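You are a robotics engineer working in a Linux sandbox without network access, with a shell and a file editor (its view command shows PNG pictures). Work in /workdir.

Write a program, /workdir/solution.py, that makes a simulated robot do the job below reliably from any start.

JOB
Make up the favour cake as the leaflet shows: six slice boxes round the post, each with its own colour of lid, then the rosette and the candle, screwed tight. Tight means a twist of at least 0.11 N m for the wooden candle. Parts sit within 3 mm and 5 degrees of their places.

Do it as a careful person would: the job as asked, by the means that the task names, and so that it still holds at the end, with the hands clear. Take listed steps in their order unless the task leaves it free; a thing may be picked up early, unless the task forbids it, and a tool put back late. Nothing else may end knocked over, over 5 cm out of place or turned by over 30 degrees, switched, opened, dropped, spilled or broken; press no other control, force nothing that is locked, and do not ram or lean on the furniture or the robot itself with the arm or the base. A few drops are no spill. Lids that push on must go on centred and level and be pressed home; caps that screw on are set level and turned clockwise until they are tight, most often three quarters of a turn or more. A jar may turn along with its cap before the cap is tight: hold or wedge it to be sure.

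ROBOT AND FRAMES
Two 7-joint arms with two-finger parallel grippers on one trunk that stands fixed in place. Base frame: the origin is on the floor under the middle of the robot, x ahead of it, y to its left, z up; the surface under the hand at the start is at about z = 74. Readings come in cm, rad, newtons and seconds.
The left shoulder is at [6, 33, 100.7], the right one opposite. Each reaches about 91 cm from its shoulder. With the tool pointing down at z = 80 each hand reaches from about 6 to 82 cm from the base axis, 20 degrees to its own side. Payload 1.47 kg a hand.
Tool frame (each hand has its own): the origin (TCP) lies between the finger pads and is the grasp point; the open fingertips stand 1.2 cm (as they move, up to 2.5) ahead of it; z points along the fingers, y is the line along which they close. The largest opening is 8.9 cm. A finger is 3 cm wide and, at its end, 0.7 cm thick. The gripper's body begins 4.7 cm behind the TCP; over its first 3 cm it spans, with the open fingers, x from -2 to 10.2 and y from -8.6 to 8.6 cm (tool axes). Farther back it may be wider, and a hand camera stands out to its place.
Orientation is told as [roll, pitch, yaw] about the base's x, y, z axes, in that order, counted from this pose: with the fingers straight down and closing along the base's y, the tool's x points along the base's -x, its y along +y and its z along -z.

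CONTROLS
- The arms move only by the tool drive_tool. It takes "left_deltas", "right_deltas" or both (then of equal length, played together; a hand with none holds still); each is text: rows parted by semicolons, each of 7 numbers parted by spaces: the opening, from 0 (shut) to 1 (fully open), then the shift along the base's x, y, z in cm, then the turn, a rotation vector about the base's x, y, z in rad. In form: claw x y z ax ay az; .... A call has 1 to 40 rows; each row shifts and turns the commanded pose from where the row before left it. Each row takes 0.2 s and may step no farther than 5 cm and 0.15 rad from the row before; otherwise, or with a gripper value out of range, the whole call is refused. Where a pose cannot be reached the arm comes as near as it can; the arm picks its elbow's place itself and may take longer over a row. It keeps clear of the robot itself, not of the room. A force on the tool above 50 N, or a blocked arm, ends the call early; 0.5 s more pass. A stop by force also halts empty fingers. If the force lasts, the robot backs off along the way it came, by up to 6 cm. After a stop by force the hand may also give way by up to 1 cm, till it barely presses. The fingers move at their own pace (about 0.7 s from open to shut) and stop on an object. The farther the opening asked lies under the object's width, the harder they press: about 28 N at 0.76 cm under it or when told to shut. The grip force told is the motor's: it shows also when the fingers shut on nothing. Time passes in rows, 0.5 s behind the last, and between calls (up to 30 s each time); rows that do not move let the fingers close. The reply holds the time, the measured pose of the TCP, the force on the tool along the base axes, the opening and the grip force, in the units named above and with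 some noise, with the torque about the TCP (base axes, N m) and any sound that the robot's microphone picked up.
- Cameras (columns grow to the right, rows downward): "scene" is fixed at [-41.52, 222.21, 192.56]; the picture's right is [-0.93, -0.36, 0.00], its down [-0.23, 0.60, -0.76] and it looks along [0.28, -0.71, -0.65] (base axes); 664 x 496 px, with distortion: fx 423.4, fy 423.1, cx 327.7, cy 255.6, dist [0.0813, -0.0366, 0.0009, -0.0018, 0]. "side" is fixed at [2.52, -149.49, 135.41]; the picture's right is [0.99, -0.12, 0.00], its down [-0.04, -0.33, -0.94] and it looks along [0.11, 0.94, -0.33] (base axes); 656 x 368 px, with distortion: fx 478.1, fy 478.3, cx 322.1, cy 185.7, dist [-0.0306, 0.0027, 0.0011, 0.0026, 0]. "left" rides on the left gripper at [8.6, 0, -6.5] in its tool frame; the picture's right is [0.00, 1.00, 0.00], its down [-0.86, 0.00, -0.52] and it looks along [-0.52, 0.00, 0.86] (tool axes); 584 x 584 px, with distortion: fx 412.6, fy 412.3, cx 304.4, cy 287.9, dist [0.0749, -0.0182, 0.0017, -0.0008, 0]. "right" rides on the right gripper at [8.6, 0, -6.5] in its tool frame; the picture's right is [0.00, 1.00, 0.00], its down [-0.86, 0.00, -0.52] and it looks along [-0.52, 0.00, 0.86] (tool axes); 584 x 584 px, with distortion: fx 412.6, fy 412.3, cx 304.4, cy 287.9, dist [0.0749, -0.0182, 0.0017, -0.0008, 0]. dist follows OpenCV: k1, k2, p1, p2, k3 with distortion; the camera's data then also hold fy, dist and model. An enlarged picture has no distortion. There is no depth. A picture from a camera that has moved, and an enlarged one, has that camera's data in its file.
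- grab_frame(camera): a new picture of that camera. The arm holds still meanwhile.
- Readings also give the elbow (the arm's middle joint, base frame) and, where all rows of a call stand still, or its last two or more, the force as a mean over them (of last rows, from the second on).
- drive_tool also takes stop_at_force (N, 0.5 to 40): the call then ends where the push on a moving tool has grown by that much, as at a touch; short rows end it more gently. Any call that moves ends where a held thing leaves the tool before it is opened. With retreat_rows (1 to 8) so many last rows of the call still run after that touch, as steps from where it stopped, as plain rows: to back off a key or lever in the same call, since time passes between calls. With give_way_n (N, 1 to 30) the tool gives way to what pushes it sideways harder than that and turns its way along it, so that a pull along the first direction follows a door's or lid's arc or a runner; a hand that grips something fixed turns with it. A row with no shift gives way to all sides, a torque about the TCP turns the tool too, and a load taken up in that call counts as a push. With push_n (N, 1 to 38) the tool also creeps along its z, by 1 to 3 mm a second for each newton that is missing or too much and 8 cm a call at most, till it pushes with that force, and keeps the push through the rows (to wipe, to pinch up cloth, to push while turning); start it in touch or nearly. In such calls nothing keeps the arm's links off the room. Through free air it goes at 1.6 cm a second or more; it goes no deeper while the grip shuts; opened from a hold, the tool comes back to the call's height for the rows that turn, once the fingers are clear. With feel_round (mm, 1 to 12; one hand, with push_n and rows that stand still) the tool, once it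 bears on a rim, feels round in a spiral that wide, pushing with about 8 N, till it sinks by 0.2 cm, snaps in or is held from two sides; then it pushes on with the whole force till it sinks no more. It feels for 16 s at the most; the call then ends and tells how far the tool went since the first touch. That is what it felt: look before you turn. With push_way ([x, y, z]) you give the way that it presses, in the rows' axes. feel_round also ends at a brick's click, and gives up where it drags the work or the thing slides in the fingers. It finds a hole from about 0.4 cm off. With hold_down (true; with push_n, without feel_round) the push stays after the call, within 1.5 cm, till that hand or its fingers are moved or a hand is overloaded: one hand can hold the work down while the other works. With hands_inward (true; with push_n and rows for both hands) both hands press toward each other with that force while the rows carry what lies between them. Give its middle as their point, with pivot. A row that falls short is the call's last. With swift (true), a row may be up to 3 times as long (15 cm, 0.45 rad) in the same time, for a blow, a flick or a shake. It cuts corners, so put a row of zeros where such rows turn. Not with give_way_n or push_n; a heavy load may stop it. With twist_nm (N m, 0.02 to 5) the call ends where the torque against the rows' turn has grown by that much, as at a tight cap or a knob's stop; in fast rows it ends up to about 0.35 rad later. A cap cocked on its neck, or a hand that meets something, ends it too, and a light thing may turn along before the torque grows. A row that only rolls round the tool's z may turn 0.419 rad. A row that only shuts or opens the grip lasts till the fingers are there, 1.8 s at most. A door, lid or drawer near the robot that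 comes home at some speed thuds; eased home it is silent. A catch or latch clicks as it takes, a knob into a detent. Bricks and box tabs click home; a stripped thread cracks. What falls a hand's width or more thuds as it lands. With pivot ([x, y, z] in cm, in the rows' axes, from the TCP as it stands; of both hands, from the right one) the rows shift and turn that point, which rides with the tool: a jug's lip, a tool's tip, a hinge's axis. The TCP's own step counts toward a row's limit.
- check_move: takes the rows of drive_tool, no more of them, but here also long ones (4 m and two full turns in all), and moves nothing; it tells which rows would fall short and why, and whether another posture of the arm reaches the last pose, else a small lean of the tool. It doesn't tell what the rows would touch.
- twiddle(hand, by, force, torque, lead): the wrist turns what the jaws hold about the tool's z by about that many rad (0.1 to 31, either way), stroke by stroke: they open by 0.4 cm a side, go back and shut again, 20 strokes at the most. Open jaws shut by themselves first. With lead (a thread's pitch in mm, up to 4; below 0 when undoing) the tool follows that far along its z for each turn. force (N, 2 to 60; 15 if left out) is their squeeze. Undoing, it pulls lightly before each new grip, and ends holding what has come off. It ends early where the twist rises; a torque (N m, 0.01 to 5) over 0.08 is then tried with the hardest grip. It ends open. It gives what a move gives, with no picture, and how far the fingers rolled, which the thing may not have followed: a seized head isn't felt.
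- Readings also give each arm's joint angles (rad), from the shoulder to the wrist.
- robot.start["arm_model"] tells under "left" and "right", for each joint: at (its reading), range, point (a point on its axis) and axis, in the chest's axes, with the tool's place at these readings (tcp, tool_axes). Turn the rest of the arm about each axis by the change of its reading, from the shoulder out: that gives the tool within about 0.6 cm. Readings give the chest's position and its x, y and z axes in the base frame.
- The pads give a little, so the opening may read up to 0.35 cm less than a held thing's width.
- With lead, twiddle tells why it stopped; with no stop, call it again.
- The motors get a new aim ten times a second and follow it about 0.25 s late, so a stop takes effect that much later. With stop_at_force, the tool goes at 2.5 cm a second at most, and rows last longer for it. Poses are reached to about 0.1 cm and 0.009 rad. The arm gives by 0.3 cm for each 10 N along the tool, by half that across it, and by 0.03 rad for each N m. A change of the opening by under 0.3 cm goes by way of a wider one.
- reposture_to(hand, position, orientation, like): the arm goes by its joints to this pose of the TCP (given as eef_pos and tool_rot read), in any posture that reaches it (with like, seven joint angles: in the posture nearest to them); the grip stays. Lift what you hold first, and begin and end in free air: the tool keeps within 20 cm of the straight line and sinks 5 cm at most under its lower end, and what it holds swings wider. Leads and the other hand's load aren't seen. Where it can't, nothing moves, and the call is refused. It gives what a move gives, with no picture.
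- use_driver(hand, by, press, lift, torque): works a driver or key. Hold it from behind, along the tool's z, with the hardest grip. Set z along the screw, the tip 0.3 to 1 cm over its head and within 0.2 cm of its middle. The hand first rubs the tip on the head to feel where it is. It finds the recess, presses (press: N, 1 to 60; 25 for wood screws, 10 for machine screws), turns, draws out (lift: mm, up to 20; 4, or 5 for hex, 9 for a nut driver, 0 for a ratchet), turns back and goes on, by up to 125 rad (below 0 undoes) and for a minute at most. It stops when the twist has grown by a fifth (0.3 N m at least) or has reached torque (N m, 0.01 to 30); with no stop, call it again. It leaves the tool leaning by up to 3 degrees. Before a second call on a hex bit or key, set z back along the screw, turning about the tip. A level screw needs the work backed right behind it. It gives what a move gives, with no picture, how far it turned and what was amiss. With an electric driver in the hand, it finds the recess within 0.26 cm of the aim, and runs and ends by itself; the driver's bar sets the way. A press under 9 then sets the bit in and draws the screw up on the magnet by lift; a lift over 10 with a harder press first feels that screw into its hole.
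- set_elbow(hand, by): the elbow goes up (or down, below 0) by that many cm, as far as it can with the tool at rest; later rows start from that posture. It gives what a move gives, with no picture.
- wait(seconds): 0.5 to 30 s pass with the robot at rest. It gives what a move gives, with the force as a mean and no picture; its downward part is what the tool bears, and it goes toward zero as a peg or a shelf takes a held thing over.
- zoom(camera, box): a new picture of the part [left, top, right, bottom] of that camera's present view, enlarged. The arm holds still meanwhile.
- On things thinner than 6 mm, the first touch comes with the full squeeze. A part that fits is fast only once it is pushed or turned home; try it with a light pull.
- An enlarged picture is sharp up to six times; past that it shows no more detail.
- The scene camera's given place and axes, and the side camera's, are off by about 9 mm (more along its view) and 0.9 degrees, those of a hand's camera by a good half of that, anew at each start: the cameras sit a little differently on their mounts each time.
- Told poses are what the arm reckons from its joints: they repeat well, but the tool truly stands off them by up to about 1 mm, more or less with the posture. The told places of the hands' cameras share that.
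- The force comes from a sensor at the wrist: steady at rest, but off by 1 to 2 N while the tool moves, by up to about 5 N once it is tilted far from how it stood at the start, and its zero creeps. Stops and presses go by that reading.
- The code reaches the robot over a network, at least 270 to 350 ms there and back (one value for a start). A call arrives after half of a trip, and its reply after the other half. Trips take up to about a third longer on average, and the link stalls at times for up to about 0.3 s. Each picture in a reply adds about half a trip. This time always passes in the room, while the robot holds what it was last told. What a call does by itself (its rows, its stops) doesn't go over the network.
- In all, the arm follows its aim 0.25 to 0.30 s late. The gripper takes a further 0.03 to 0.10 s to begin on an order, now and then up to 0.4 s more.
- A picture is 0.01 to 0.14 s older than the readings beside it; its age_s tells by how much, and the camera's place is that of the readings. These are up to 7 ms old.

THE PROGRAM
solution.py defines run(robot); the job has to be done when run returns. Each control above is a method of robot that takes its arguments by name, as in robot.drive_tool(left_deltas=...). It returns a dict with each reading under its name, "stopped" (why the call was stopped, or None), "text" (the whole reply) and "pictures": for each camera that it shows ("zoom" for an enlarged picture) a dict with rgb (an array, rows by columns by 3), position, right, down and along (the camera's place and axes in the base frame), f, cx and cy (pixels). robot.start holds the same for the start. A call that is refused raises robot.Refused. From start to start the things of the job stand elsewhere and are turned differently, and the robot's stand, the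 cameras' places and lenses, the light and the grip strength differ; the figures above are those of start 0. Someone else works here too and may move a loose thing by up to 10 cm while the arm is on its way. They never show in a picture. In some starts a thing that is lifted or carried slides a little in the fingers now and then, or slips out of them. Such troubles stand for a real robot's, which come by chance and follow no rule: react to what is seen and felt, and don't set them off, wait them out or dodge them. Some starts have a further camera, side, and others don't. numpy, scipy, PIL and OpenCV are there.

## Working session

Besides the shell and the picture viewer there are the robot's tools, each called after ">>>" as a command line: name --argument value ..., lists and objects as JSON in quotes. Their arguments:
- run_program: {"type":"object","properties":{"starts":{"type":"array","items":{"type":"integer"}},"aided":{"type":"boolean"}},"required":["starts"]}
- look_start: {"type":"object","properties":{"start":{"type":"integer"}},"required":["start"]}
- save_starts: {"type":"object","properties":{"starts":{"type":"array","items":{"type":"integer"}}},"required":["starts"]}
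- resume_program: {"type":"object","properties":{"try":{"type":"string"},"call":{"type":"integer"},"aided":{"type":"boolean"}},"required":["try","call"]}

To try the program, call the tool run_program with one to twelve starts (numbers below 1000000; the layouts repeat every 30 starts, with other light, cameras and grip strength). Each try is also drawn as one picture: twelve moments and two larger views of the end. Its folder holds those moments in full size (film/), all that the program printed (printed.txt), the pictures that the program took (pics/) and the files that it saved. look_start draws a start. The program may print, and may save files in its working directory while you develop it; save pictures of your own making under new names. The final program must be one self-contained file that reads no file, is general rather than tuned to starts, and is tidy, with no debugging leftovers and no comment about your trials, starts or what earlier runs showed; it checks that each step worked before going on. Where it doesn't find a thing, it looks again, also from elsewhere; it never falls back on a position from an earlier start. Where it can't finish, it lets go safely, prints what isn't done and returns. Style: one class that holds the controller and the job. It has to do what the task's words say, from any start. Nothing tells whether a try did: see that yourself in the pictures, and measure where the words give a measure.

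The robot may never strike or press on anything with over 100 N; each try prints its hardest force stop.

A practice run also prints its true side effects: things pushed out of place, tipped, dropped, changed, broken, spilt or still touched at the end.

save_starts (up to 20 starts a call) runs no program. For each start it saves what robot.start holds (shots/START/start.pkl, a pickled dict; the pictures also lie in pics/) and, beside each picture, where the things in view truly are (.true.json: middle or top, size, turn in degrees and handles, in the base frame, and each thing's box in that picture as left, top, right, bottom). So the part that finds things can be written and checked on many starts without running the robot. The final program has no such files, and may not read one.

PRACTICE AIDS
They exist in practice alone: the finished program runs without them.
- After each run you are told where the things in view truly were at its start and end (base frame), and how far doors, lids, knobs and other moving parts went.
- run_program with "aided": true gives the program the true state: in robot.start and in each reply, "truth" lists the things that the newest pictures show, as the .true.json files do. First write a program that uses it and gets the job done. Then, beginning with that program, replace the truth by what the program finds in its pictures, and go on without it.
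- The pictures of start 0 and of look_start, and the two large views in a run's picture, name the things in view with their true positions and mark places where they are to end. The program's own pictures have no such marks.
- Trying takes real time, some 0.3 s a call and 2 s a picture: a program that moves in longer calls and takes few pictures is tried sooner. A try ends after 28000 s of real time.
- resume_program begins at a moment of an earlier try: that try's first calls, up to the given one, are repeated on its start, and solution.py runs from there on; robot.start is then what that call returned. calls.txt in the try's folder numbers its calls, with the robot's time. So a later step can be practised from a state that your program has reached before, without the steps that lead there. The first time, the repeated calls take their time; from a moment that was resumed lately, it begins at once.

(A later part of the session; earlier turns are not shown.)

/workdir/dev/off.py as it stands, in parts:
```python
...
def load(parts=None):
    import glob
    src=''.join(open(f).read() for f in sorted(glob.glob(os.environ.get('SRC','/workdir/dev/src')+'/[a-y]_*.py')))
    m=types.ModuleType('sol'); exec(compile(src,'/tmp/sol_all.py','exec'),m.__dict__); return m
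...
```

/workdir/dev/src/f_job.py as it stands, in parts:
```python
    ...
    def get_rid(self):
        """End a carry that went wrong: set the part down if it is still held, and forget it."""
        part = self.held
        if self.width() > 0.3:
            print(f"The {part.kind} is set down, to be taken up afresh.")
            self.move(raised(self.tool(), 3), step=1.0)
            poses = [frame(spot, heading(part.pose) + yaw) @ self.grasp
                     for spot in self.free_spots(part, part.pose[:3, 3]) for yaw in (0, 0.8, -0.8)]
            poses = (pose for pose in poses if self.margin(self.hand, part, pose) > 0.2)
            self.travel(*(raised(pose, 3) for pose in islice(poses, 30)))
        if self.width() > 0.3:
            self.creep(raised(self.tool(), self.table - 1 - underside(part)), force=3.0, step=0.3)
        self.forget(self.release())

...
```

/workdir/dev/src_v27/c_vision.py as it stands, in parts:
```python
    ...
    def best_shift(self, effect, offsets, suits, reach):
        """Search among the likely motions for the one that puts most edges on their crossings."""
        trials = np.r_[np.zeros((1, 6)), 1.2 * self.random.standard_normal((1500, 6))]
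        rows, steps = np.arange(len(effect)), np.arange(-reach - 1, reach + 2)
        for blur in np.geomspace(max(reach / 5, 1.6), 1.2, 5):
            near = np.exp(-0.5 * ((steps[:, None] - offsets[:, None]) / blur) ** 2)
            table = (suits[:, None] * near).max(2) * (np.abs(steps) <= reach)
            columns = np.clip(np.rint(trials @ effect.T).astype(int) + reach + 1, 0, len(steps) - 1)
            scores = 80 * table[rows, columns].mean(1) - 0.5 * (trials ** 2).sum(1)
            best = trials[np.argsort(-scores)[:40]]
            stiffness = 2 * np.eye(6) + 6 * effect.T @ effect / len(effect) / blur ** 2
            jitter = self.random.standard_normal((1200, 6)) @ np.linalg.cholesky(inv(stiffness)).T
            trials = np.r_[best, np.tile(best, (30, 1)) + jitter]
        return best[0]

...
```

```bash
cd /workdir && python - <<'E'
import re
p='dev/src/c_vision.py'
s=open(p).read()
s=s.replace("            columns = np.clip(np.rint(trials @ effect.T).astype(int) + reach + 1, 0, len(steps) - 1)\n",
"            columns = np.clip(np.rint(trials @ effect.T).astype(int) + reach + 1, 0, 2 * reach + 2)\n")
s=s.replace("trials","guesses")
open(p,'w').write(s)
p='dev/src/f_job.py'
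s=open(p).read()
s=s.replace("is set down, to be taken up afresh.","is being set down.")
open(p,'w').write(s)
E
sh dev/build.sh final && awk 'length>100' solution.py; grep -n "guesses" solution.py; grep -n "set down" solution.py; python dev/unused.py; python -c "
import numpy as np
for reach in (5,17,45):
    steps=np.arange(-reach-1,reach+2); print(len(steps)-1, 2*reach+2)
"; cp solution.py dev/solution_final_candidate.py; md5sum solution.py
```

```text
1564 solution.py
586:        guesses = np.r_[np.zeros((1, 6)), 1.2 * self.random.standard_normal((1500, 6))]
591:            columns = np.clip(np.rint(guesses @ effect.T).astype(int) + reach + 1, 0, 2 * reach + 2)
592:            scores = 80 * table[rows, columns].mean(1) - 0.5 * (guesses ** 2).sum(1)
593:            best = guesses[np.argsort(-scores)[:40]]
596:            guesses = np.r_[best, np.tile(best, (30, 1)) + jitter]
655:        """Fit a part that may lean any way, from a few first guesses."""
1311:            print(f"The {part.kind} is being set down.")
unused def __init__
unknown attrs set()
12 12
36 36
92 92
4aa74e16175fc176b6516db9bbd5d374  solution.py
```

>>> run_program --starts '[60,61,62,63,64,65,66,67,68,69,70,71]' --aided false

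```text
start 60: the program ran to its end; ended at 821 s after 363 calls; force stops 0; side effects: none; picture: runs/034_start60/film.png
truly, at the start (base frame, cm): cake board middle [45.7, -13.1, 78.0], turned -35.0 degrees; pink slice box middle [64.9, -38.5, 76.2], turned -86.0 degrees; pink slice lid middle [62.1, 9.8, 75.6], turned -160.0 degrees; cream slice box middle [54.2, -47.9, 76.2], turned 0.0 degrees; cream slice lid middle [54.7, 27.1, 75.6], turned 141.0 degrees; brown slice box middle [67.2, 23.7, 76.2], turned -167.0 degrees; brown slice lid middle [72.4, 37.7, 75.6], turned 122.0 degrees; pink slice box middle [41.5, -35.9, 76.2], turned -19.0 degrees; pink slice lid middle [78.7, -36.0, 75.6], turned -161.0 degrees; cream slice box middle [69.8, -17.3, 76.2], turned -174.0 degrees; cream slice lid middle [64.6, -49.3, 75.6], turned 2.0 degrees; brown slice box middle [56.2, 44.0, 76.2], turned -37.0 degrees; brown slice lid middle [42.9, 8.5, 75.6], turned -86.0 degrees; gold rosette middle [73.1, 1.8, 74.7], turned -102.0 degrees; wooden candle middle [57.1, -36.2, 77.3], turned -76.0 degrees
truly, at the end (base frame, cm): cake board middle [45.7, -13.1, 78.0], turned -36.0 degrees; pink slice box middle [46.2, -8.3, 77.0], turned 85.0 degrees; pink slice lid middle [45.2, -17.8, 79.8], turned -96.0 degrees; cream slice box middle [41.9, -10.3, 77.0], turned 144.0 degrees; cream slice lid middle [41.9, -10.3, 79.8], turned 144.0 degrees; brown slice box middle [50.1, -11.1, 77.0], turned 24.0 degrees; brown slice lid middle [41.4, -15.1, 79.8], turned -156.0 degrees; pink slice box middle [45.2, -17.8, 77.0], turned -96.0 degrees; pink slice lid middle [46.2, -8.3, 79.8], turned 85.0 degrees; cream slice box middle [49.6, -15.8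, 77.0], turned -36.0 degrees; cream slice lid middle [49.6, -15.8, 79.8], turned -36.0 degrees; brown slice box middle [41.4, -15.0, 77.0], turned -156.0 degrees; brown slice lid middle [50.1, -11.0, 79.8], turned 24.0 degrees; gold rosette middle [45.7, -13.1, 80.4], turned -123.0 degrees; wooden candle middle [45.7, -13.1, 84.4], turned -101.0 degrees; number ten box middle [50.5, -88.5, 76.5], turned -82.0 degrees
The lid has slipped out of the fingers.
The cake is made up.

start 61: the program ran to its end; ended at 762 s after 333 calls; force stops 0; side effects: none; picture: runs/034_start61/film.png
truly, at the start (base frame, cm): cake board middle [47.2, 3.2, 78.0], turned 1.0 degrees; pink slice box middle [66.2, -14.1, 76.2], turned -178.0 degrees; pink slice lid middle [60.6, 25.7, 75.6], turned -7.0 degrees; cream slice box middle [39.4, -32.8, 76.2], turned -33.0 degrees; cream slice lid middle [39.9, 37.8, 75.6], turned 70.0 degrees; brown slice box middle [66.0, 50.0, 76.2], turned 157.0 degrees; brown slice lid middle [45.5, 52.1, 75.6], turned 137.0 degrees; pink slice box middle [79.8, -25.2, 76.2], turned 150.0 degrees; pink slice lid middle [57.8, -34.0, 75.6], turned -14.0 degrees; cream slice box middle [28.6, -8.1, 76.2], turned -43.0 degrees; cream slice lid middle [54.5, -18.5, 75.6], turned 144.0 degrees; brown slice box middle [71.3, 38.4, 76.2], turned 87.0 degrees; brown slice lid middle [39.5, 24.7, 75.6], turned 37.0 degrees; gold rosette middle [66.8, 13.4, 74.7], turned 20.0 degrees; wooden candle middle [65.9, 0.3, 77.3], turned 180.0 degrees
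truly, at the end (base frame, cm): cake board middle [47.2, 3.2, 78.0], turned -2.0 degrees; pink slice box middle [49.4, -1.0, 77.0], turned -62.0 degrees; pink slice lid middle [49.4, -1.0, 79.8], turned -62.0 degrees; cream slice box middle [42.5, 3.4, 77.0], turned 178.0 degrees; cream slice lid middle [52.0, 3.0, 79.8], turned -2.0 degrees; brown slice box middle [44.7, -0.7, 77.0], turned -122.0 degrees; brown slice lid middle [44.7, -0.7, 79.8], turned -122.0 degrees; pink slice box middle [45.0, 7.4, 77.0], turned 118.0 degrees; pink slice lid middle [45.0, 7.4, 79.8], turned 118.0 degrees; cream slice box middle [52.0, 3.1, 77.0], turned -2.0 degrees; cream slice lid middle [42.5, 3.5, 79.8], turned 177.0 degrees; brown slice box middle [49.7, 7.3, 77.0], turned 58.0 degrees; brown slice lid middle [49.7, 7.2, 79.8], turned 58.0 degrees; gold rosette middle [47.2, 3.2, 80.4], turned 15.0 degrees; wooden candle middle [47.2, 3.2, 84.4], turned 147.0 degrees; number ten box middle [50.5, -73.5, 76.5], turned -82.0 degrees
The cake is made up.

start 62: the program ran to its end; ended at 823 s after 357 calls; force stops 0; side effects: none; picture: runs/034_start62/film.png
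truly, at the start (base frame, cm): cake board middle [63.0, -6.5, 78.0], turned -90.0 degrees; pink slice box middle [71.9, -26.8, 76.2], turned -166.0 degrees; pink slice lid middle [63.5, 11.8, 75.6], turned 4.0 degrees; cream slice box middle [76.2, -44.4, 76.2], turned -84.0 degrees; cream slice lid middle [47.0, 23.6, 75.6], turned -166.0 degrees; brown slice box middle [81.8, 25.5, 76.2], turned 27.0 degrees; brown slice lid middle [61.8, 34.7, 75.6], turned -167.0 degrees; pink slice box middle [50.5, -22.4, 76.2], turned -71.0 degrees; pink slice lid middle [43.3, -35.2, 75.6], turned -24.0 degrees; cream slice box middle [84.2, -34.5, 76.2], turned -105.0 degrees; cream slice lid middle [59.0, -34.3, 75.6], turned 179.0 degrees; brown slice box middle [44.6, 38.0, 76.2], turned 55.0 degrees; brown slice lid middle [38.5, -1.3, 75.6], turned -151.0 degrees; gold rosette middle [76.0, 8.5, 74.7], turned -6.0 degrees; wooden candle middle [64.8, -49.4, 77.3], turned -2.0 degrees; number ten box middle [55.5, -88.5, 76.5], turned -82.0 degrees
truly, at the end (base frame, cm): cake board middle [63.1, -6.4, 78.0], turned -90.0 degrees; pink slice box middle [63.2, -1.7, 77.0], turned 90.0 degrees; pink slice lid middle [63.2, -1.7, 79.8], turned 90.0 degrees; cream slice box middle [67.3, -8.9, 77.0], turned -30.0 degrees; cream slice lid middle [59.1, -4.0, 79.8], turned 150.0 degrees; brown slice box middle [59.0, -8.8, 77.0], turned -150.0 degrees; brown slice lid middle [59.1, -8.8, 79.8], turned -150.0 degrees; pink slice box middle [63.1, -11.2, 77.0], turned -91.0 degrees; pink slice lid middle [63.1, -11.1, 79.8], turned -91.0 degrees; cream slice box middle [59.1, -4.1, 77.0], turned 150.0 degrees; cream slice lid middle [67.3, -8.9, 79.8], turned -30.0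 degrees; brown slice box middle [67.3, -4.1, 77.0], turned 30.0 degrees; brown slice lid middle [67.3, -4.1, 79.8], turned 30.0 degrees; gold rosette middle [63.2, -6.4, 80.4], turned 1.0 degrees; wooden candle middle [63.1, -6.4, 84.4], turned -16.0 degrees
The cake is made up.

start 63: the program ran to its end; ended at 803 s after 331 calls; force stops 0; side effects: none; picture: runs/034_start63/film.png
truly, at the start (base frame, cm): cake board middle [39.4, 1.2, 78.0], turned -64.0 degrees; pink slice box middle [63.6, -25.2, 76.2], turned -99.0 degrees; pink slice lid middle [64.4, 12.0, 75.6], turned -20.0 degrees; cream slice box middle [47.8, -36.6, 76.2], turned 179.0 degrees; cream slice lid middle [42.6, 33.0, 75.6], turned -42.0 degrees; brown slice box middle [70.7, 32.7, 76.2], turned 60.0 degrees; brown slice lid middle [58.7, 38.4, 75.6], turned 21.0 degrees; pink slice box middle [61.0, -42.4, 76.2], turned 76.0 degrees; pink slice lid middle [76.1, -32.6, 75.6], turned 42.0 degrees; cream slice box middle [61.3, -13.4, 76.2], turned -20.0 degrees; cream slice lid middle [39.2, -21.1, 75.6], turned -73.0 degrees; brown slice box middle [42.2, 50.7, 76.2], turned -95.0 degrees; brown slice lid middle [53.8, 24.3, 75.6], turned -176.0 degrees; gold rosette middle [72.0, -0.3, 74.7], turned 94.0 degrees; wooden candle middle [61.8, -1.7, 77.3], turned -79.0 degrees
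truly, at the end (base frame, cm): cake board middle [39.4, 1.3, 78.0], turned -66.0 degrees; pink slice box middle [41.4, -3.1, 77.0], turned -66.0 degrees; pink slice lid middle [41.4, -3.1, 79.8], turned -66.0 degrees; cream slice box middle [34.7, 1.8, 77.0], turned 174.0 degrees; cream slice lid middle [44.1, 0.7, 79.8], turned -6.0 degrees; brown slice box middle [42.2, 5.1, 77.0], turned 54.0 degrees; brown slice lid middle [36.7, -2.6, 79.8], turned -126.0 degrees; pink slice box middle [37.5, 5.7, 77.0], turned 114.0 degrees; pink slice lid middle [37.5, 5.7, 79.8], turned 114.0 degrees; cream slice box middle [44.1, 0.7, 77.0], turned -6.0 degrees; cream slice lid middle [34.8, 1.8, 79.8], turned 174.0 degrees; brown slice box middle [36.7, -2.6, 77.0], turned -126.0 degrees; brown slice lid middle [42.2, 5.1, 79.8], turned 54.0 degrees; gold rosette middle [39.5, 1.2, 80.4], turned 71.0 degrees; wooden candle middle [39.4, 1.3, 84.4], turned -113.0 degrees; number ten box middle [50.5, -78.5, 76.5], turned -82.0 degrees
The cake is made up.

start 64: the program ran to its end; ended at 961 s after 407 calls; force stops 0; side effects: none; picture: runs/034_start64/film.png
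truly, at the start (base frame, cm): cake board middle [67.6, 7.7, 78.0], turned -87.0 degrees; pink slice box middle [75.6, -28.4, 76.2], turned -174.0 degrees; pink slice lid middle [70.8, 26.5, 75.6], turned -12.0 degrees; cream slice box middle [62.5, -39.8, 76.2], turned -23.0 degrees; cream slice lid middle [50.1, 36.0, 75.6], turned 109.0 degrees; brown slice box middle [82.1, 39.8, 76.2], turned -45.0 degrees; brown slice lid middle [65.4, 40.4, 75.6], turned 90.0 degrees; pink slice box middle [44.1, -26.1, 76.2], turned -15.0 degrees; pink slice lid middle [86.1, -34.0, 75.6], turned 12.0 degrees; cream slice box middle [67.4, -11.2, 76.2], turned 56.0 degrees; cream slice lid middle [48.3, -11.4, 75.6], turned -6.0 degrees; brown slice box middle [61.4, 52.8, 76.2], turned 57.0 degrees; brown slice lid middle [49.4, 20.9, 75.6], turned 67.0 degrees; gold rosette middle [83.3, 8.2, 74.7], turned 89.0 degrees; wooden candle middle [81.1, -16.2, 77.3], turned -12.0 degrees; number ten box middle [60.5, -73.5, 76.5], turned -82.0 degrees
truly, at the end (base frame, cm): cake board middle [67.7, 7.7, 78.0], turned -89.0 degrees; pink slice box middle [67.7, 12.4, 77.0], turned 90.0 degrees; pink slice lid middle [67.8, 2.9, 79.8], turned -89.0 degrees; cream slice box middle [63.6, 10.0, 77.0], turned 151.0 degrees; cream slice lid middle [63.6, 10.0, 79.8], turned 150.0 degrees; brown slice box middle [63.7, 5.2, 77.0], turned -149.0 degrees; brown slice lid middle [63.7, 5.2, 79.8], turned -149.0 degrees; pink slice box middle [67.8, 2.9, 77.0], turned -89.0 degrees; pink slice lid middle [67.7, 12.4, 79.8], turned 90.0 degrees; cream slice box middle [71.9, 5.3, 77.0], turned -29.0 degrees; cream slice lid middle [71.9, 5.3, 79.8], turned -30.0 degrees; brown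 slice box middle [71.9, 10.1, 77.0], turned 31.0 degrees; brown slice lid middle [71.9, 10.0, 79.8], turned 31.0 degrees; gold rosette middle [67.8, 7.6, 80.4], turned 92.0 degrees; wooden candle middle [67.7, 7.7, 84.4], turned -24.0 degrees; number ten box middle [60.5, -73.5, 76.5], turned -82.0 degrees
The cake is made up.

start 65: the program ran to its end; ended at 844 s after 357 calls; force stops 0; side effects: none; picture: runs/034_start65/film.png
truly, at the start (base frame, cm): cake board middle [61.4, -9.9, 78.0], turned -94.0 degrees; pink slice box middle [67.2, -29.2, 76.2], turned -154.0 degrees; pink slice lid middle [67.4, 23.9, 75.6], turned -2.0 degrees; cream slice box middle [48.3, -57.6, 76.2], turned 5.0 degrees; cream slice lid middle [59.0, 7.4, 75.6], turned -132.0 degrees; brown slice box middle [78.6, 24.4, 76.2], turned -114.0 degrees; brown slice lid middle [75.6, 39.0, 75.6], turned -76.0 degrees; pink slice box middle [36.6, -19.6, 76.2], turned -47.0 degrees; pink slice lid middle [64.1, -46.5, 75.6], turned -162.0 degrees; cream slice box middle [78.3, -46.1, 76.2], turned 28.0 degrees; cream slice lid middle [40.7, -37.0, 75.6], turned -128.0 degrees; brown slice box middle [50.0, 35.7, 76.2], turned 5.0 degrees; brown slice lid middle [43.9, -5.8, 75.6], turned 20.0 degrees; gold rosette middle [45.2, 9.1, 74.7], turned -66.0 degrees; wooden candle middle [68.3, -57.2, 77.3], turned -6.0 degrees
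truly, at the end (base frame, cm): cake board middle [61.5, -9.9, 78.0], turned -96.0 degrees; pink slice box middle [61.0, -14.6, 77.0], turned -95.0 degrees; pink slice lid middle [62.0, -5.2, 79.8], turned 84.0 degrees; cream slice box middle [65.5, -12.6, 77.0], turned -36.0 degrees; cream slice lid middle [65.5, -12.6, 79.8], turned -36.0 degrees; brown slice box middle [57.2, -11.8, 77.0], turned -156.0 degrees; brown slice lid middle [57.2, -11.7, 79.8], turned -156.0 degrees; pink slice box middle [62.0, -5.1, 77.0], turned 84.0 degrees; pink slice lid middle [61.0, -14.6, 79.8], turned -95.0 degrees; cream slice box middle [57.7, -7.1, 77.0], turned 144.0 degrees; cream slice lid middle [57.7, -7.1, 79.8], turned 144.0 degrees; brown slice box middle [65.9, -7.9, 77.0], turned 25.0 degrees; brown slice lid middle [66.0, -7.9, 79.8], turned 25.0 degrees; gold rosette middle [61.6, -9.8, 80.4], turned -56.0 degrees; wooden candle middle [61.5, -9.9, 84.4], turned -27.0 degrees
The lid has slipped out of the fingers.
The cake is made up.

start 66: the program ran to its end; ended at 828 s after 345 calls; force stops 0; side effects: none; picture: runs/034_start66/film.png
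truly, at the start (base frame, cm): cake board middle [59.9, -11.0, 78.0], turned -86.0 degrees; pink slice box middle [65.7, -40.3, 76.2], turned -168.0 degrees; pink slice lid middle [63.4, 5.9, 75.6], turned 55.0 degrees; cream slice box middle [30.2, -46.6, 76.2], turned 35.0 degrees; cream slice lid middle [41.6, 13.5, 75.6], turned -87.0 degrees; brown slice box middle [51.9, 31.6, 76.2], turned -110.0 degrees; brown slice lid middle [64.7, 34.0, 75.6], turned 130.0 degrees; pink slice box middle [39.2, -25.2, 76.2], turned 170.0 degrees; pink slice lid middle [63.1, -54.8, 75.6], turned -160.0 degrees; cream slice box middle [58.4, -28.3, 76.2], turned -1.0 degrees; cream slice lid middle [51.4, -44.2, 75.6], turned -166.0 degrees; brown slice box middle [82.5, 17.0, 76.2], turned 90.0 degrees; brown slice lid middle [40.7, -1.5, 75.6], turned 0.0 degrees; gold rosette middle [68.3, 21.0, 74.7], turned 72.0 degrees; wooden candle middle [70.6, -31.6, 77.3], turned 48.0 degrees
truly, at the end (base frame, cm): cake board middle [60.1, -11.1, 78.0], turned -87.0 degrees; pink slice box middle [59.9, -6.3, 77.0], turned 93.0 degrees; pink slice lid middle [60.0, -6.3, 79.8], turned 93.0 degrees; cream slice box middle [55.9, -9.0, 77.0], turned 153.0 degrees; cream slice lid middle [64.4, -13.2, 79.8], turned -26.0 degrees; brown slice box middle [64.1, -8.5, 77.0], turned 33.0 degrees; brown slice lid middle [56.2, -13.7, 79.8], turned -147.0 degrees; pink slice box middle [60.4, -15.8, 77.0], turned -87.0 degrees; pink slice lid middle [60.4, -15.8, 79.8], turned -87.0 degrees; cream slice box middle [64.4, -13.2, 77.0], turned -27.0 degrees; cream slice lid middle [55.9, -8.9, 79.8], turned 153.0 degrees; brown slice box middle [56.2, -13.7, 77.0], turned -147.0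 degrees; brown slice lid middle [64.1, -8.5, 79.8], turned 33.0 degrees; gold rosette middle [60.1, -11.0, 80.4], turned 66.0 degrees; wooden candle middle [60.1, -11.1, 84.4], turned 35.0 degrees
The cake is made up.

start 67: the program ran to its end; ended at 806 s after 338 calls; force stops 0; side effects: none; picture: runs/034_start67/film.png
truly, at the start (base frame, cm): cake board middle [66.5, -6.6, 78.0], turned 180.0 degrees; pink slice box middle [81.0, -28.2, 76.2], turned 12.0 degrees; pink slice lid middle [46.5, -0.1, 75.6], turned -96.0 degrees; cream slice box middle [54.3, -47.7, 76.2], turned 46.0 degrees; cream slice lid middle [39.4, 20.0, 75.6], turned 70.0 degrees; brown slice box middle [69.1, 11.5, 76.2], turned 159.0 degrees; brown slice lid middle [83.0, 32.7, 75.6], turned -23.0 degrees; pink slice box middle [47.5, -14.9, 76.2], turned -33.0 degrees; pink slice lid middle [54.3, -35.2, 75.6], turned -2.0 degrees; cream slice box middle [69.9, -23.9, 76.2], turned -7.0 degrees; cream slice lid middle [67.5, -37.9, 75.6], turned 149.0 degrees; brown slice box middle [54.8, 45.5, 76.2], turned 148.0 degrees; brown slice lid middle [53.3, 12.3, 75.6], turned 149.0 degrees; gold rosette middle [71.2, 29.6, 74.7], turned -69.0 degrees; wooden candle middle [74.6, -52.0, 77.3], turned -105.0 degrees
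truly, at the end (base frame, cm): cake board middle [66.6, -6.5, 78.0], turned 180.0 degrees; pink slice box middle [64.2, -2.4, 77.0], turned 120.0 degrees; pink slice lid middle [68.9, -10.6, 79.8], turned -60.0 degrees; cream slice box middle [61.8, -6.5, 77.0], turned 179.0 degrees; cream slice lid middle [61.8, -6.5, 79.8], turned 179.0 degrees; brown slice box middle [69.0, -2.4, 77.0], turned 60.0 degrees; brown slice lid middle [64.1, -10.7, 79.8], turned -120.0 degrees; pink slice box middle [68.9, -10.6, 77.0], turned -60.0 degrees; pink slice lid middle [64.2, -2.3, 79.8], turned 120.0 degrees; cream slice box middle [71.3, -6.5, 77.0], turned 0.0 degrees; cream slice lid middle [71.3, -6.5, 79.8], turned 0.0 degrees; brown slice box middle [64.1, -10.6, 77.0], turned -120.0 degrees; brown slice lid middle [69.0, -2.4, 79.8], turned 60.0 degrees; gold rosette middle [66.6, -6.5, 80.4], turned -72.0 degrees; wooden candle middle [66.6, -6.5, 84.4], turned -133.0 degrees
The cake is made up.

start 68: the program ran to its end; ended at 791 s after 331 calls; force stops 0; side effects: none; picture: runs/034_start68/film.png
truly, at the start (base frame, cm): cake board middle [54.9, -5.7, 78.0], turned -92.0 degrees; pink slice box middle [67.8, -34.0, 76.2], turned -80.0 degrees; pink slice lid middle [37.0, 10.4, 75.6], turned -159.0 degrees; cream slice box middle [55.1, -52.0, 76.2], turned -29.0 degrees; cream slice lid middle [50.2, 23.7, 75.6], turned -178.0 degrees; brown slice box middle [63.9, 37.5, 76.2], turned -59.0 degrees; brown slice lid middle [75.7, 24.1, 75.6], turned -91.0 degrees; pink slice box middle [51.7, -25.5, 76.2], turned 180.0 degrees; pink slice lid middle [69.1, -50.4, 75.6], turned 21.0 degrees; cream slice box middle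 [68.7, -21.9, 76.2], turned -74.0 degrees; cream slice lid middle [54.3, -38.5, 75.6], turned 132.0 degrees; brown slice box middle [41.6, 43.2, 76.2], turned 101.0 degrees; brown slice lid middle [61.9, 12.5, 75.6], turned 148.0 degrees; gold rosette middle [73.2, 4.2, 74.7], turned -93.0 degrees; wooden candle middle [77.9, -31.9, 77.3], turned -29.0 degrees
truly, at the end (base frame, cm): cake board middle [55.0, -5.7, 78.0], turned -94.0 degrees; pink slice box middle [55.3, -1.0, 77.0], turned 86.0 degrees; pink slice lid middle [54.7, -10.5, 79.8], turned -94.0 degrees; cream slice box middle [51.1, -3.0, 77.0], turned 146.0 degrees; cream slice lid middle [59.0, -8.4, 79.8], turned -34.0 degrees; brown slice box middle [50.8, -7.9, 77.0], turned -154.0 degrees; brown slice lid middle [50.8, -7.9, 79.8], turned -154.0 degrees; pink slice box middle [54.7, -10.5, 77.0], turned -94.0 degrees; pink slice lid middle [55.4, -1.0, 79.8], turned 86.0 degrees; cream slice box middle [59.0, -8.3, 77.0], turned -34.0 degrees; cream slice lid middle [51.1, -3.0, 79.8], turned 146.0 degrees; brown slice box middle [59.3, -3.6, 77.0], turned 26.0 degrees; brown slice lid middle [59.3, -3.7, 79.8], turned 27.0 degrees; gold rosette middle [55.0, -5.8, 80.4], turned -92.0 degrees; wooden candle middle [55.0, -5.7, 84.4], turned -47.0 degrees; number ten box middle [50.5, -88.5, 76.5], turned -82.0 degrees
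The cake is made up.

start 69: the program ran to its end; ended at 818 s after 330 calls; force stops 0; side effects: none; picture: runs/034_start69/film.png
truly, at the start (base frame, cm): cake board middle [49.9, -1.1, 78.0], turned -73.0 degrees; pink slice box middle [65.8, -26.1, 76.2], turned -145.0 degrees; pink slice lid middle [80.7, 30.1, 75.6], turned 90.0 degrees; cream slice box middle [41.7, -29.0, 76.2], turned 103.0 degrees; cream slice lid middle [36.9, 32.8, 75.6], turned 42.0 degrees; brown slice box middle [61.7, 31.4, 76.2], turned 132.0 degrees; brown slice lid middle [67.3, 48.6, 75.6], turned -144.0 degrees; pink slice box middle [78.8, -29.3, 76.2], turned -151.0 degrees; pink slice lid middle [54.1, -39.4, 75.6], turned -168.0 degrees; cream slice box middle [70.0, -6.0, 76.2], turned 131.0 degrees; cream slice lid middle [53.5, -24.2, 75.6], turned 175.0 degrees; brown slice box middle [46.8, 51.7, 76.2], turned 46.0 degrees; brown slice lid middle [46.8, 21.0, 75.6], turned -98.0 degrees; gold rosette middle [64.1, 15.6, 74.7], turned -158.0 degrees; wooden candle middle [67.1, 8.6, 77.3], turned 138.0 degrees
truly, at the end (base frame, cm): cake board middle [50.0, -1.2, 78.0], turned -76.0 degrees; pink slice box middle [51.1, -5.8, 77.0], turned -77.0 degrees; pink slice lid middle [48.9, 3.5, 79.8], turned 103.0 degrees; cream slice box middle [54.6, -2.5, 77.0], turned -16.0 degrees; cream slice lid middle [54.6, -2.6, 79.8], turned -16.0 degrees; brown slice box middle [53.5, 2.1, 77.0], turned 43.0 degrees; brown slice lid middle [46.6, -4.4, 79.8], turned -136.0 degrees; pink slice box middle [48.9, 3.5, 77.0], turned 103.0 degrees; pink slice lid middle [51.1, -5.8, 79.8], turned -77.0 degrees; cream slice box middle [45.5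, 0.2, 77.0], turned 164.0 degrees; cream slice lid middle [45.5, 0.2, 79.8], turned 163.0 degrees; brown slice box middle [46.5, -4.4, 77.0], turned -136.0 degrees; brown slice lid middle [53.5, 2.0, 79.8], turned 43.0 degrees; gold rosette middle [50.0, -1.2, 80.4], turned -180.0 degrees; wooden candle middle [50.0, -1.2, 84.4], turned 89.0 degrees; number ten box middle [50.5, -78.5, 76.5], turned -82.0 degrees
The cake is made up.

start 70: the program ran to its end; ended at 833 s after 346 calls; force stops 0; side effects: none; picture: runs/034_start70/film.png
truly, at the start (base frame, cm): cake board middle [54.3, -6.0, 78.0], turned -88.0 degrees; pink slice box middle [66.1, -36.2, 76.2], turned 112.0 degrees; pink slice lid middle [56.7, 38.7, 75.6], turned -160.0 degrees; cream slice box middle [36.0, -8.5, 76.2], turned -13.0 degrees; cream slice lid middle [70.5, 16.4, 75.6], turned 77.0 degrees; brown slice box middle [78.9, 29.3, 76.2], turned -155.0 degrees; brown slice lid middle [78.2, 42.1, 75.6], turned 171.0 degrees; pink slice box middle [42.9, -23.4, 76.2], turned 25.0 degrees; pink slice lid middle [76.3, -49.9, 75.6], turned -135.0 degrees; cream slice box middle [58.8, -23.5, 76.2], turned -24.0 degrees; cream slice lid middle [45.4, -46.8, 75.6], turned -113.0 degrees; brown slice box middle [52.4, 20.5, 76.2], turned 0.0 degrees; brown slice lid middle [40.8, 10.7, 75.6], turned -106.0 degrees; gold rosette middle [72.1, -23.2, 74.7], turned -151.0 degrees; wooden candle middle [53.6, -34.1, 77.3], turned 76.0 degrees
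truly, at the end (base frame, cm): cake board middle [55.1, -5.9, 78.0], turned -91.0 degrees; pink slice box middle [55.2, -1.2, 77.0], turned 89.0 degrees; pink slice lid middle [55.0, -10.7, 79.8], turned -91.0 degrees; cream slice box middle [51.0, -3.5, 77.0], turned 149.0 degrees; cream slice lid middle [59.2, -8.4, 79.8], turned -32.0 degrees; brown slice box middle [50.9, -8.2, 77.0], turned -151.0 degrees; brown slice lid middle [51.0, -8.3, 79.8], turned -151.0 degrees; pink slice box middle [55.0, -10.7, 77.0], turned -91.0 degrees; pink slice lid middle [55.2, -1.1, 79.8], turned 89.0 degrees; cream slice box middle [59.2, -8.4, 77.0], turned -31.0 degrees; cream slice lid middle [51.0, -3.4, 79.8], turned 149.0 degrees; brown slice box middle [59.3, -3.6, 77.0], turned 29.0 degrees; brown slice lid middle [59.3, -3.6, 79.8], turned 29.0 degrees; gold rosette middle [55.1, -5.9, 80.4], turned -140.0 degrees; wooden candle middle [55.1, -5.9, 84.4], turned 61.0 degrees; number ten box middle [50.5, -88.5, 76.5], turned -82.0 degrees
The cake is made up.

start 71: the program ran to its end; ended at 1513 s after 489 calls; force stops 0; side effects: none; picture: runs/034_start71/film.png
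truly, at the start (base frame, cm): cake board middle [58.0, 3.5, 78.0], turned -90.0 degrees; pink slice box middle [68.6, -28.3, 76.2], turned -163.0 degrees; pink slice lid middle [60.0, 22.4, 75.6], turned 105.0 degrees; cream slice box middle [29.9, -20.7, 76.2], turned 54.0 degrees; cream slice lid middle [50.5, 37.1, 75.6], turned -174.0 degrees; brown slice box middle [64.3, 35.1, 76.2], turned -90.0 degrees; brown slice lid middle [79.1, 45.9, 75.6], turned -158.0 degrees; pink slice box middle [44.3, -18.4, 76.2], turned 112.0 degrees; pink slice lid middle [74.6, -47.7, 75.6], turned -40.0 degrees; cream slice box middle [63.9, -12.8, 76.2], turned -58.0 degrees; cream slice lid middle [49.6, -43.5, 75.6], turned 105.0 degrees; brown slice box middle [50.5, 49.7, 76.2], turned -83.0 degrees; brown slice lid middle [80.4, 31.6, 75.6], turned -115.0 degrees; gold rosette middle [70.8, 18.4, 74.7], turned 59.0 degrees; wooden candle middle [49.3, -34.9, 77.3], turned -124.0 degrees
truly, at the end (base frame, cm): cake board middle [58.1, 3.5, 78.0], turned -91.0 degrees; pink slice box middle [58.2, 8.3, 77.0], turned 89.0 degrees; pink slice lid middle [58.0, -1.3, 79.8], turned -91.0 degrees; cream slice box middle [54.0, 6.1, 77.0], turned 149.0 degrees; cream slice lid middle [62.1, 1.0, 79.8], turned -31.0 degrees; brown slice box middle [62.3, 5.8, 77.0], turned 29.0 degrees; brown slice lid middle [62.3, 5.8, 79.8], turned 29.0 degrees; pink slice box middle [58.0, -1.2, 77.0], turned -91.0 degrees; pink slice lid middle [58.2, 8.4, 79.8], turned 89.0 degrees; cream slice box middle [62.2, 1.1, 77.0], turned -31.0 degrees; cream slice lid middle [54.1, 6.1, 79.8], turned 149.0 degrees; brown slice box middle [53.9, 1.2, 77.0], turned -151.0 degrees;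 brown slice lid middle [54.0, 1.3, 79.8], turned -151.0 degrees; gold rosette middle [58.1, 3.5, 80.4], turned 61.0 degrees; wooden candle middle [58.1, 3.5, 84.4], turned -136.0 degrees; number ten box middle [50.5, -78.5, 76.5], turned -82.0 degrees
The cake is made up.
```

```bash
cd /workdir && md5sum solution.py dev/solution_final_candidate.py && ls runs/034_start71 && for s in $(seq 60 71); do echo "== $s: $(cat runs/034_start$s/printed.txt | tr '\n' '|')"; done; head -5 runs/034_start71/calls.txt | cut -c1-220; wc -l runs/034_start71/calls.txt
```

```text
4aa74e16175fc176b6516db9bbd5d374  solution.py
4aa74e16175fc176b6516db9bbd5d374  dev/solution_final_candidate.py
calls.txt
film
film.png
pics
printed.txt
solution.py
== 60: The lid has slipped out of the fingers.|The cake is made up.|
== 61: The cake is made up.|
== 62: The cake is made up.|
== 63: The cake is made up.|
== 64: The cake is made up.|
== 65: The lid has slipped out of the fingers.|The cake is made up.|
== 66: The cake is made up.|
== 67: The cake is made up.|
== 68: The cake is made up.|
== 69: The cake is made up.|
== 70: The cake is made up.|
== 71: The cake is made up.|
1 6.4 s drive_tool
2 11.3 s drive_tool
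3 12.6 s drive_tool
4 14.6 s drive_tool
5 14.9 s grab_frame
489 runs/034_start71/calls.txt
```

View /workdir/runs/034_start71/film.png

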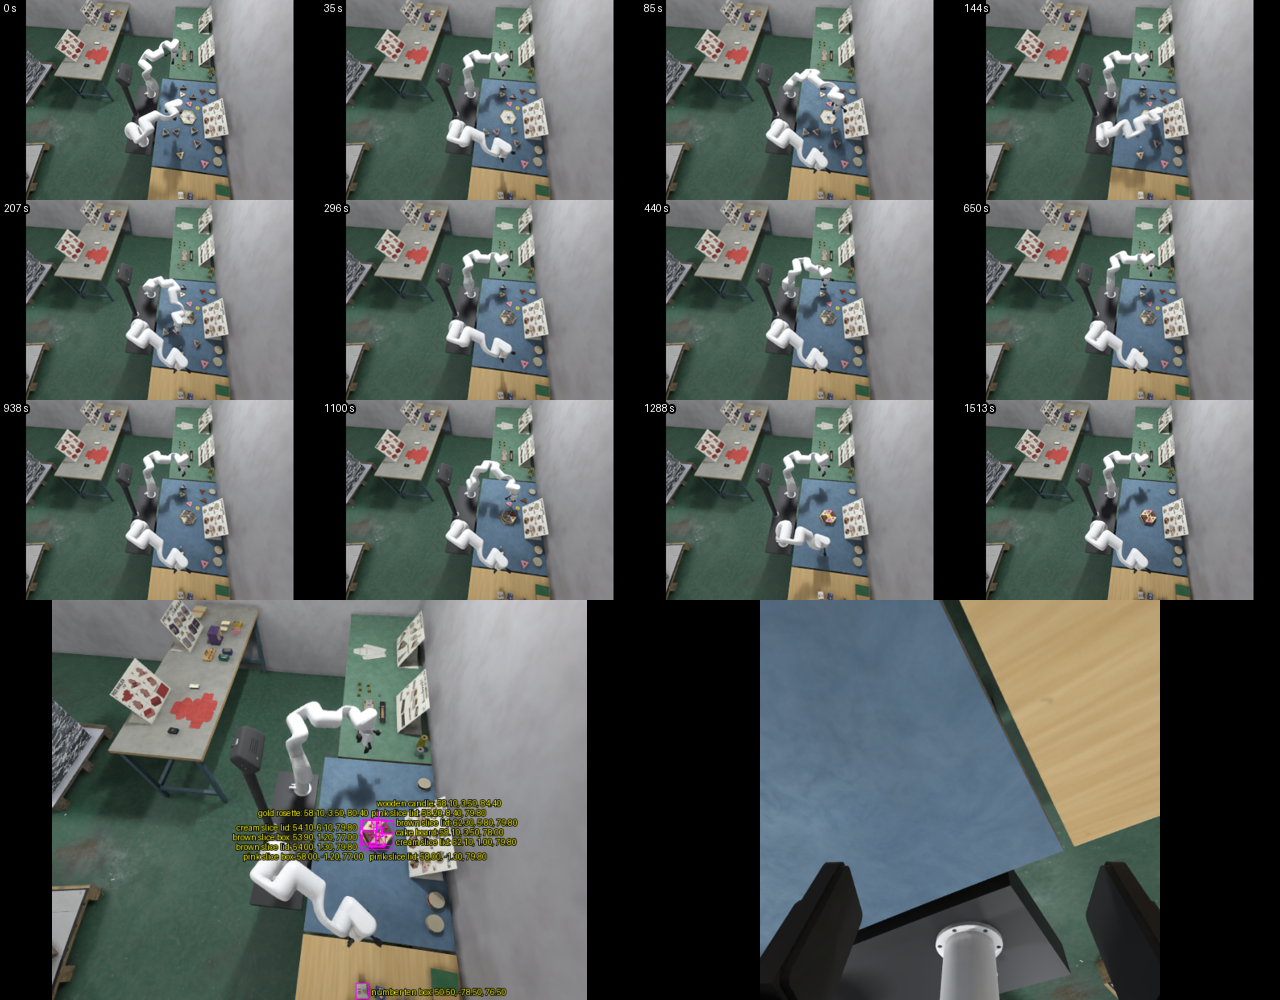

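```bash
cd /workdir && awk '{printf "%s:%s:%s ", $1,$2,substr($4,1,1)} NR%14==0{print ""}' runs/034_start71/calls.txt | sed -n 7,26p; echo; ls runs/034_start71/pics | wc -l; ls runs/034_start71/pics | grep png | tr '\n' ' '; cat sheet.py | head -40
```

```text
85:198.3:g 86:200.3:d 87:203.4:d 88:205.1:d 89:206.8:d 90:207.2:g 91:212.7:d 92:213.1:g 93:215.6:d 94:215.9:g 95:217.7:d 96:218.0:g 97:221.1:d 98:221.4:g 
99:223.8:d 100:225.8:d 101:226.2:g 102:230.5:d 103:235.0:d 104:235.4:g 105:237.6:d 106:240.9:d 107:242.4:d 108:244.1:d 109:244.5:g 110:250.2:d 111:250.5:g 112:252.9:d 
113:253.3:g 114:255.0:d 115:255.4:g 116:258.8:d 117:259.1:g 118:261.0:d 119:263.1:d 120:263.5:g 121:266.8:d 122:267.2:g 123:269.6:d 124:272.9:d 125:274.4:d 126:276.2:d 
127:276.6:g 128:281.0:d 129:281.3:g 130:283.8:d 131:284.2:g 132:287.2:d 133:287.5:g 134:289.3:d 135:291.4:d 136:291.8:g 137:295.8:d 138:296.2:g 139:300.5:d 140:301.7:d 
141:302.1:g 142:304.8:d 143:306.1:d 144:306.5:g 145:310.4:d 146:310.7:g 147:313.0:d 148:313.3:g 149:316.0:d 150:316.3:g 151:322.0:d 152:323.9:r 153:325.8:d 154:326.2:g 
155:332.5:d 156:332.8:g 157:337.0:d 158:337.4:g 159:342.6:d 160:343.0:g 161:347.1:d 162:347.4:g 163:350.4:d 164:350.7:g 165:355.7:d 166:356.1:g 167:388.1:d 168:389.4:d 
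169:389.8:g 170:415.1:d 171:415.4:g 172:430.7:d 173:431.1:g 174:433.9:d 175:434.3:g 176:440.2:d 177:441.5:d 178:441.9:g 179:444.4:d 180:444.7:g 181:451.1:d 182:451.4:g 
183:455.2:d 184:457.5:r 185:460.4:d 186:460.7:g 187:465.9:d 188:466.2:g 189:470.4:d 190:470.9:g 191:473.6:d 192:474.0:g 193:479.1:d 194:481.1:d 195:481.4:g 196:486.8:d 
197:487.2:g 198:490.1:d 199:490.4:g 200:494.5:d 201:494.8:g 202:497.4:d 203:497.7:g 204:500.3:d 205:500.7:g 206:505.6:d 207:505.9:g 208:531.3:d 209:531.6:g 210:545.3:d 
211:546.6:d 212:547.9:d 213:548.2:g 214:559.3:d 215:559.6:g 216:565.1:d 217:565.4:g 218:582.1:d 219:582.5:g 220:615.3:d 221:617.2:d 222:617.5:g 223:649.5:d 224:649.9:g 
225:678.5:d 226:678.8:g 227:700.3:d 228:700.6:g 229:717.7:d 230:718.0:g 231:722.4:d 232:722.9:g 233:725.7:d 234:726.1:g 235:732.8:d 236:733.1:g 237:737.1:d 238:737.4:g 
239:740.0:d 240:740.4:g 241:747.4:d 242:747.8:g 243:750.5:d 244:750.9:g 245:757.4:d 246:757.8:g 247:764.3:d 248:764.8:g 249:770.9:d 250:772.2:d 251:772.6:g 252:776.8:d 
253:777.2:g 254:780.6:d 255:781.9:d 256:782.3:g 257:787.1:d 258:789.1:r 259:791.0:d 260:791.4:g 261:796.4:d 262:796.8:g 263:799.7:d 264:800.0:g 265:804.4:d 266:804.8:g 
267:807.2:d 268:808.5:d 269:808.9:g 270:811.4:d 271:811.8:g 272:816.5:d 273:817.8:d 274:818.2:g 275:847.0:d 276:847.3:g 277:864.4:d 278:866.6:r 279:869.2:d 280:869.6:g 
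281:881.1:d 282:881.5:g 283:887.0:d 284:887.4:g 285:905.3:d 286:905.7:g 287:938.5:d 288:940.4:d 289:940.8:g 290:972.8:d 291:973.2:g 292:991.3:d 293:991.6:g 294:993.8:d 
295:996.8:d 296:998.5:d 297:1000.2:d 298:1000.5:g 299:1006.2:d 300:1006.6:g 301:1009.0:d 302:1009.4:g 303:1012.6:d 304:1013.0:g 305:1015.0:d 306:1017.1:d 307:1017.4:g 308:1021.7:d 
309:1022.1:g 310:1024.1:d 311:1027.2:d 312:1029.0:d 313:1030.7:d 314:1031.1:g 315:1037.6:d 316:1038.9:d 317:1039.3:g 318:1041.5:d 319:1041.8:g 320:1043.7:d 321:1044.0:g 322:1046.0:d 
323:1046.3:g 324:1049.9:d 325:1051.9:d 326:1052.3:g 327:1054.4:d 328:1056.5:d 329:1056.9:g 330:1060.0:d 331:1060.4:g 332:1064.6:d 333:1065.0:g 334:1067.1:d 335:1070.2:d 336:1071.9:d 
337:1073.6:d 338:1074.0:g 339:1081.5:d 340:1082.8:d 341:1083.1:g 342:1085.5:d 343:1085.9:g 344:1089.5:d 345:1091.2:d 346:1091.6:g 347:1094.1:d 348:1096.1:d 349:1097.4:d 350:1097.8:g 
351:1100.4:d 352:1100.7:g 353:1102.8:d 354:1105.8:d 355:1107.3:d 356:1109.0:d 357:1109.3:g 358:1116.1:d 359:1116.5:g 360:1118.9:d 361:1119.2:g 362:1122.7:d 363:1124.2:d 364:1124.5:g 

370
000_left.png 000_right.png 000_scene.png 000_side.png 007_left.png 011_left.png 013_left.png 016_left.png 018_left.png 020_left.png 024_right.png 027_right.png 031_right.png 033_right.png 036_right.png 038_right.png 041_right.png 043_right.png 046_right.png 048_right.png 054_left.png 056_left.png 059_left.png 061_left.png 065_right.png 071_right.png 074_right.png 076_right.png 078_right.png 082_right.png 086_left.png 092_left.png 094_left.png 096_left.png 099_left.png 102_left.png 106_left.png 111_left.png 114_left.png 116_left.png 118_left.png 121_left.png 124_left.png 128_right.png 133_right.png 136_right.png 138_right.png 140_right.png 142_right.png 145_right.png 148_right.png 153_right.png 156_right.png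 158_right.png 160_right.png 163_right.png 166_right.png 169_right.png 172_right.png 174_right.png 177_right.png 179_right.png 183_left.png 186_left.png 188_left.png 190_left.png 192_left.png 195_left.png 197_left.png 201_left.png 204_left.png 206_left.png 208_left.png 212_left.png 214_left.png 216_left.png 220_left.png 223_left.png 225_left.png 227_left.png 230_right.png 232_right.png 234_right.png 237_right.png 239_right.png 241_right.png 243_right.png 246_right.png 250_right.png 253_right.png 255_right.png 257_right.png 261_left.png 264_left.png 266_left.png 269_left.png 271_left.png 273_left.png 275_left.png 277_left.png 279_left.png 282_left.png 284_left.png 286_left.png 288_left.png 290_left.png 293_left.png 296_left.png 299_left.png 303_right.png 305_right.png 307_right.png 309_right.png 312_right.png 314_right.png 318_right.png 320_right.png 325_right.png 327_right.png 329_right.png 331_right.png 335_left.png 337_left.png 340_left.png 345_left.png 347_left.png 349_left.png 351_left.png 354_left.png 356_left.png 361_left.png 364_left.png 366_left.png 369_left.png 371_left.png 374_left.png 377_left.png 379_left.png 381_left.png 386_left.png 389_left.png 391_left.png 394_left.png 398_left.png 401_left.png 406_left.png 408_left.png 410_left.png 413_left.png 417_left.png 422_right.png 427_right.png 430_right.png 432_right.png 435_right.png 439_right.png 442_right.png 447_right.png 449_right.png 451_right.png 454_right.png 458_right.png 461_left.png 467_left.png 469_left.png 471_left.png 474_left.png 477_left.png 479_left.png 486_left.png 488_left.png 490_left.png 492_left.png 495_left.png 498_right.png 504_right.png 506_right.png 508_right.png 510_right.png 512_right.png 514_right.png 517_right.png 519_right.png 541_right.png 542_right.png import sys,pickle,cv2,numpy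 as np
def sheet(ims,out,cols=3,size=None):
    ims=[cv2.resize(i,(size,size),interpolation=cv2.INTER_AREA) if size else i for i in ims]
    while len(ims)%cols: ims.append(np.zeros_like(ims[0]))
    cv2.imwrite(out,np.vstack([np.hstack(ims[i:i+cols]) for i in range(0,len(ims),cols)]),[1,92])
if __name__=='__main__':
    S=pickle.load(open(sys.argv[1],'rb')); names=sys.argv[3:]
    ims=[]
    for s in S:
        if not names or s['name'] in names:
            im=cv2.resize(s['pic']['rgb'][:,:,::-1].copy(),(584,584)); im=cv2.rotate(im,cv2.ROTATE_180); cv2.putText(im,s['name'],(5,20),0,0.6,(0,255,255),1); ims.append(im)
    sheet(ims,sys.argv[2])
```

```bash
cd /workdir && python - <<'E'
import json,glob,os
for f in sorted(glob.glob('runs/034_start71/pics/*.json')):
    d=json.load(open(f))
    if 'position' in d:
        p=d['position']; a=d['along']
        t=(74-p[2])/a[2] if a[2]<0 else 0
        print(os.path.basename(f)[:-5], 'h%.0f'%(p[2]-74), '(%.0f,%.0f)'%(p[0]+t*a[0],p[1]+t*a[1]), end=' | ')
E
```

```text
000_left h43 (49,64) | 000_right h40 (54,-9) | 000_scene h158 (17,20) | 000_side h140 (18,48) | 007_left h33 (36,44) | 011_left h37 (57,52) | 013_left h38 (76,42) | 016_left h38 (76,14) | 018_left h37 (57,18) | 020_left h33 (36,14) | 024_right h33 (36,-44) | 027_right h37 (57,-52) | 031_right h38 (76,-42) | 033_right h38 (76,-14) | 036_right h37 (57,-18) | 038_right h33 (36,-14) | 041_right h34 (54,1) | 043_right h22 (60,1) | 046_right h20 (56,2) | 048_right h22 (56,6) | 054_left h34 (54,6) | 056_left h22 (56,1) | 059_left h20 (56,5) | 061_left h22 (59,6) | 065_right h20 (62,-17) | 071_right h14 (62,-13) | 074_right h14 (63,-2) | 076_right h13 (61,0) | 078_right h12 (60,1) | 082_right h21 (63,-4) | 086_left h20 (65,38) | 092_left h13 (67,35) | 094_left h14 (63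,9) | 096_left h13 (61,8) | 099_left h12 (62,9) | 102_left h21 (59,4) | 106_left h20 (46,-14) | 111_left h13 (43,-16) | 114_left h14 (58,-7) | 116_left h13 (59,-5) | 118_left h13 (59,-5) | 121_left h12 (60,-4) | 124_left h21 (54,-5) | 128_right h20 (67,-32) | 133_right h14 (65,-29) | 136_right h14 (58,14) | 138_right h13 (59,12) | 140_right h13 (59,12) | 142_right h12 (60,12) | 145_right h21 (54,12) | 148_right h20 (29,-16) | 153_right h14 (32,-18) | 156_right h14 (49,9) | 158_right h13 (51,8) | 160_right h12 (52,9) | 163_right h21 (49,4) | 166_right h33 (36,-44) | 169_right h37 (57,-52) | 172_right h38 (76,-42) | 174_right h38 (76,-14) | 177_right h37 (57,-18) | 179_right h33 (36,-14) | 183_left h32 (36,44) | 186_left h37 (57,52) | 188_left h38 (76,42) | 190_left h38 (76,14) | 192_left h37 (57,18) | 195_left h32 (36,14) | 197_left h32 (32,51) | 201_left h36 (50,54) | 204_left h38 (69,49) | 206_left h20 (48,46) | 208_left h32 (36,44) | 212_left h20 (47,46) | 214_left h32 (36,44) | 216_left h37 (57,52) | 220_left h38 (76,42) | 223_left h38 (76,14) | 225_left h37 (57,18) | 227_left h32 (36,14) | 230_right h33 (36,-44) | 232_right h37 (57,-52) | 234_right h38 (76,-42) | 237_right h38 (76,-14) | 239_right h37 (57,-18) | 241_right h33 (36,-14) | 243_right h32 (32,-51) | 246_right h36 (50,-54) | 250_right h38 (69,-49) | 253_right h38 (69,-21) | 255_right h36 (50,-25) | 257_right h33 (32,-21) | 261_left h32 (32,51) | 264_left h36 (50,54) | 266_left h38 (69,49) | 269_left h38 (69,21) | 271_left h36 (50,25) | 273_left h20 (48,46) | 275_left h32 (36,44) | 277_left h37 (57,52) | 279_left h20 (47,46) | 282_left h32 (36,44) | 284_left h20 (47,46) | 286_left h32 (36,44) | 288_left h37 (57,52) | 290_left h38 (76,42) | 293_left h38 (76,14) | 296_left h37 (57,18) | 299_left h32 (36,14) |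 303_right h33 (36,-44) | 305_right h37 (57,-52) | 307_right h38 (76,-42) | 309_right h38 (76,-14) | 312_right h37 (57,-18) | 314_right h33 (36,-14) | 318_right h33 (32,-51) | 320_right h36 (50,-54) | 325_right h38 (69,-49) | 327_right h38 (69,-21) | 329_right h36 (50,-25) | 331_right h33 (32,-21) | 335_left h32 (32,51) | 337_left h36 (50,54) | 340_left h20 (47,46) | 345_left h13 (52,46) | 347_left h14 (49,-2) | 349_left h13 (51,-1) | 351_left h12 (52,-2) | 354_left h21 (49,3) | 356_left h20 (51,39) | 361_left h13 (49,36) | 364_left h18 (62,-0) | 366_left h17 (62,0) | 369_left h17 (62,0) | 371_left h17 (62,0) | 374_left h15 (63,0) | 377_left h24 (58,-1) | 379_left h28 (57,4) | 381_left h21 (76,45) | 386_left h15 (80,46) | 389_left h20 (64,7) | 391_left h18 (63,6) | 394_left h17 (62,6) | 398_left h26 (67,8) | 401_left h20 (63,25) | 406_left h13 (59,23) | 408_left h18 (56,-4) | 410_left h17 (57,-3) | 413_left h15 (58,-3) | 417_left h24 (52,-4) | 422_right h21 (73,-48) | 427_right h15 (77,-48) | 430_right h19 (58,10) | 432_right h18 (58,10) | 435_right h17 (58,10) | 439_right h25 (60,6) | 442_right h20 (47,-41) | 447_right h13 (50,-43) | 449_right h18 (51,6) | 451_right h17 (52,6) | 454_right h15 (53,6) | 458_right h24 (47,5) | 461_left h21 (78,32) | 467_left h15 (81,30) | 469_left h19 (53,1) | 471_left h18 (53,0) | 474_left h16 (54,-0) | 477_left h25 (51,4) | 479_left h18 (73,19) | 486_left h12 (70,18) | 488_left h20 (61,5) | 490_left h18 (60,5) | 492_left h15 (58,4) | 495_left h24 (63,6) | 498_right h20 (49,-32) | 504_right h13 (50,-35) | 506_right h21 (57,8) | 508_right h19 (57,6) | 510_right h19 (57,7) | 512_right h19 (57,7) | 514_right h19 (57,6) | 517_right h28 (56,11) | 519_right h28 (50,4) | 541_right h28 (50,4) | 542_right h28 (50,4) | 
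```

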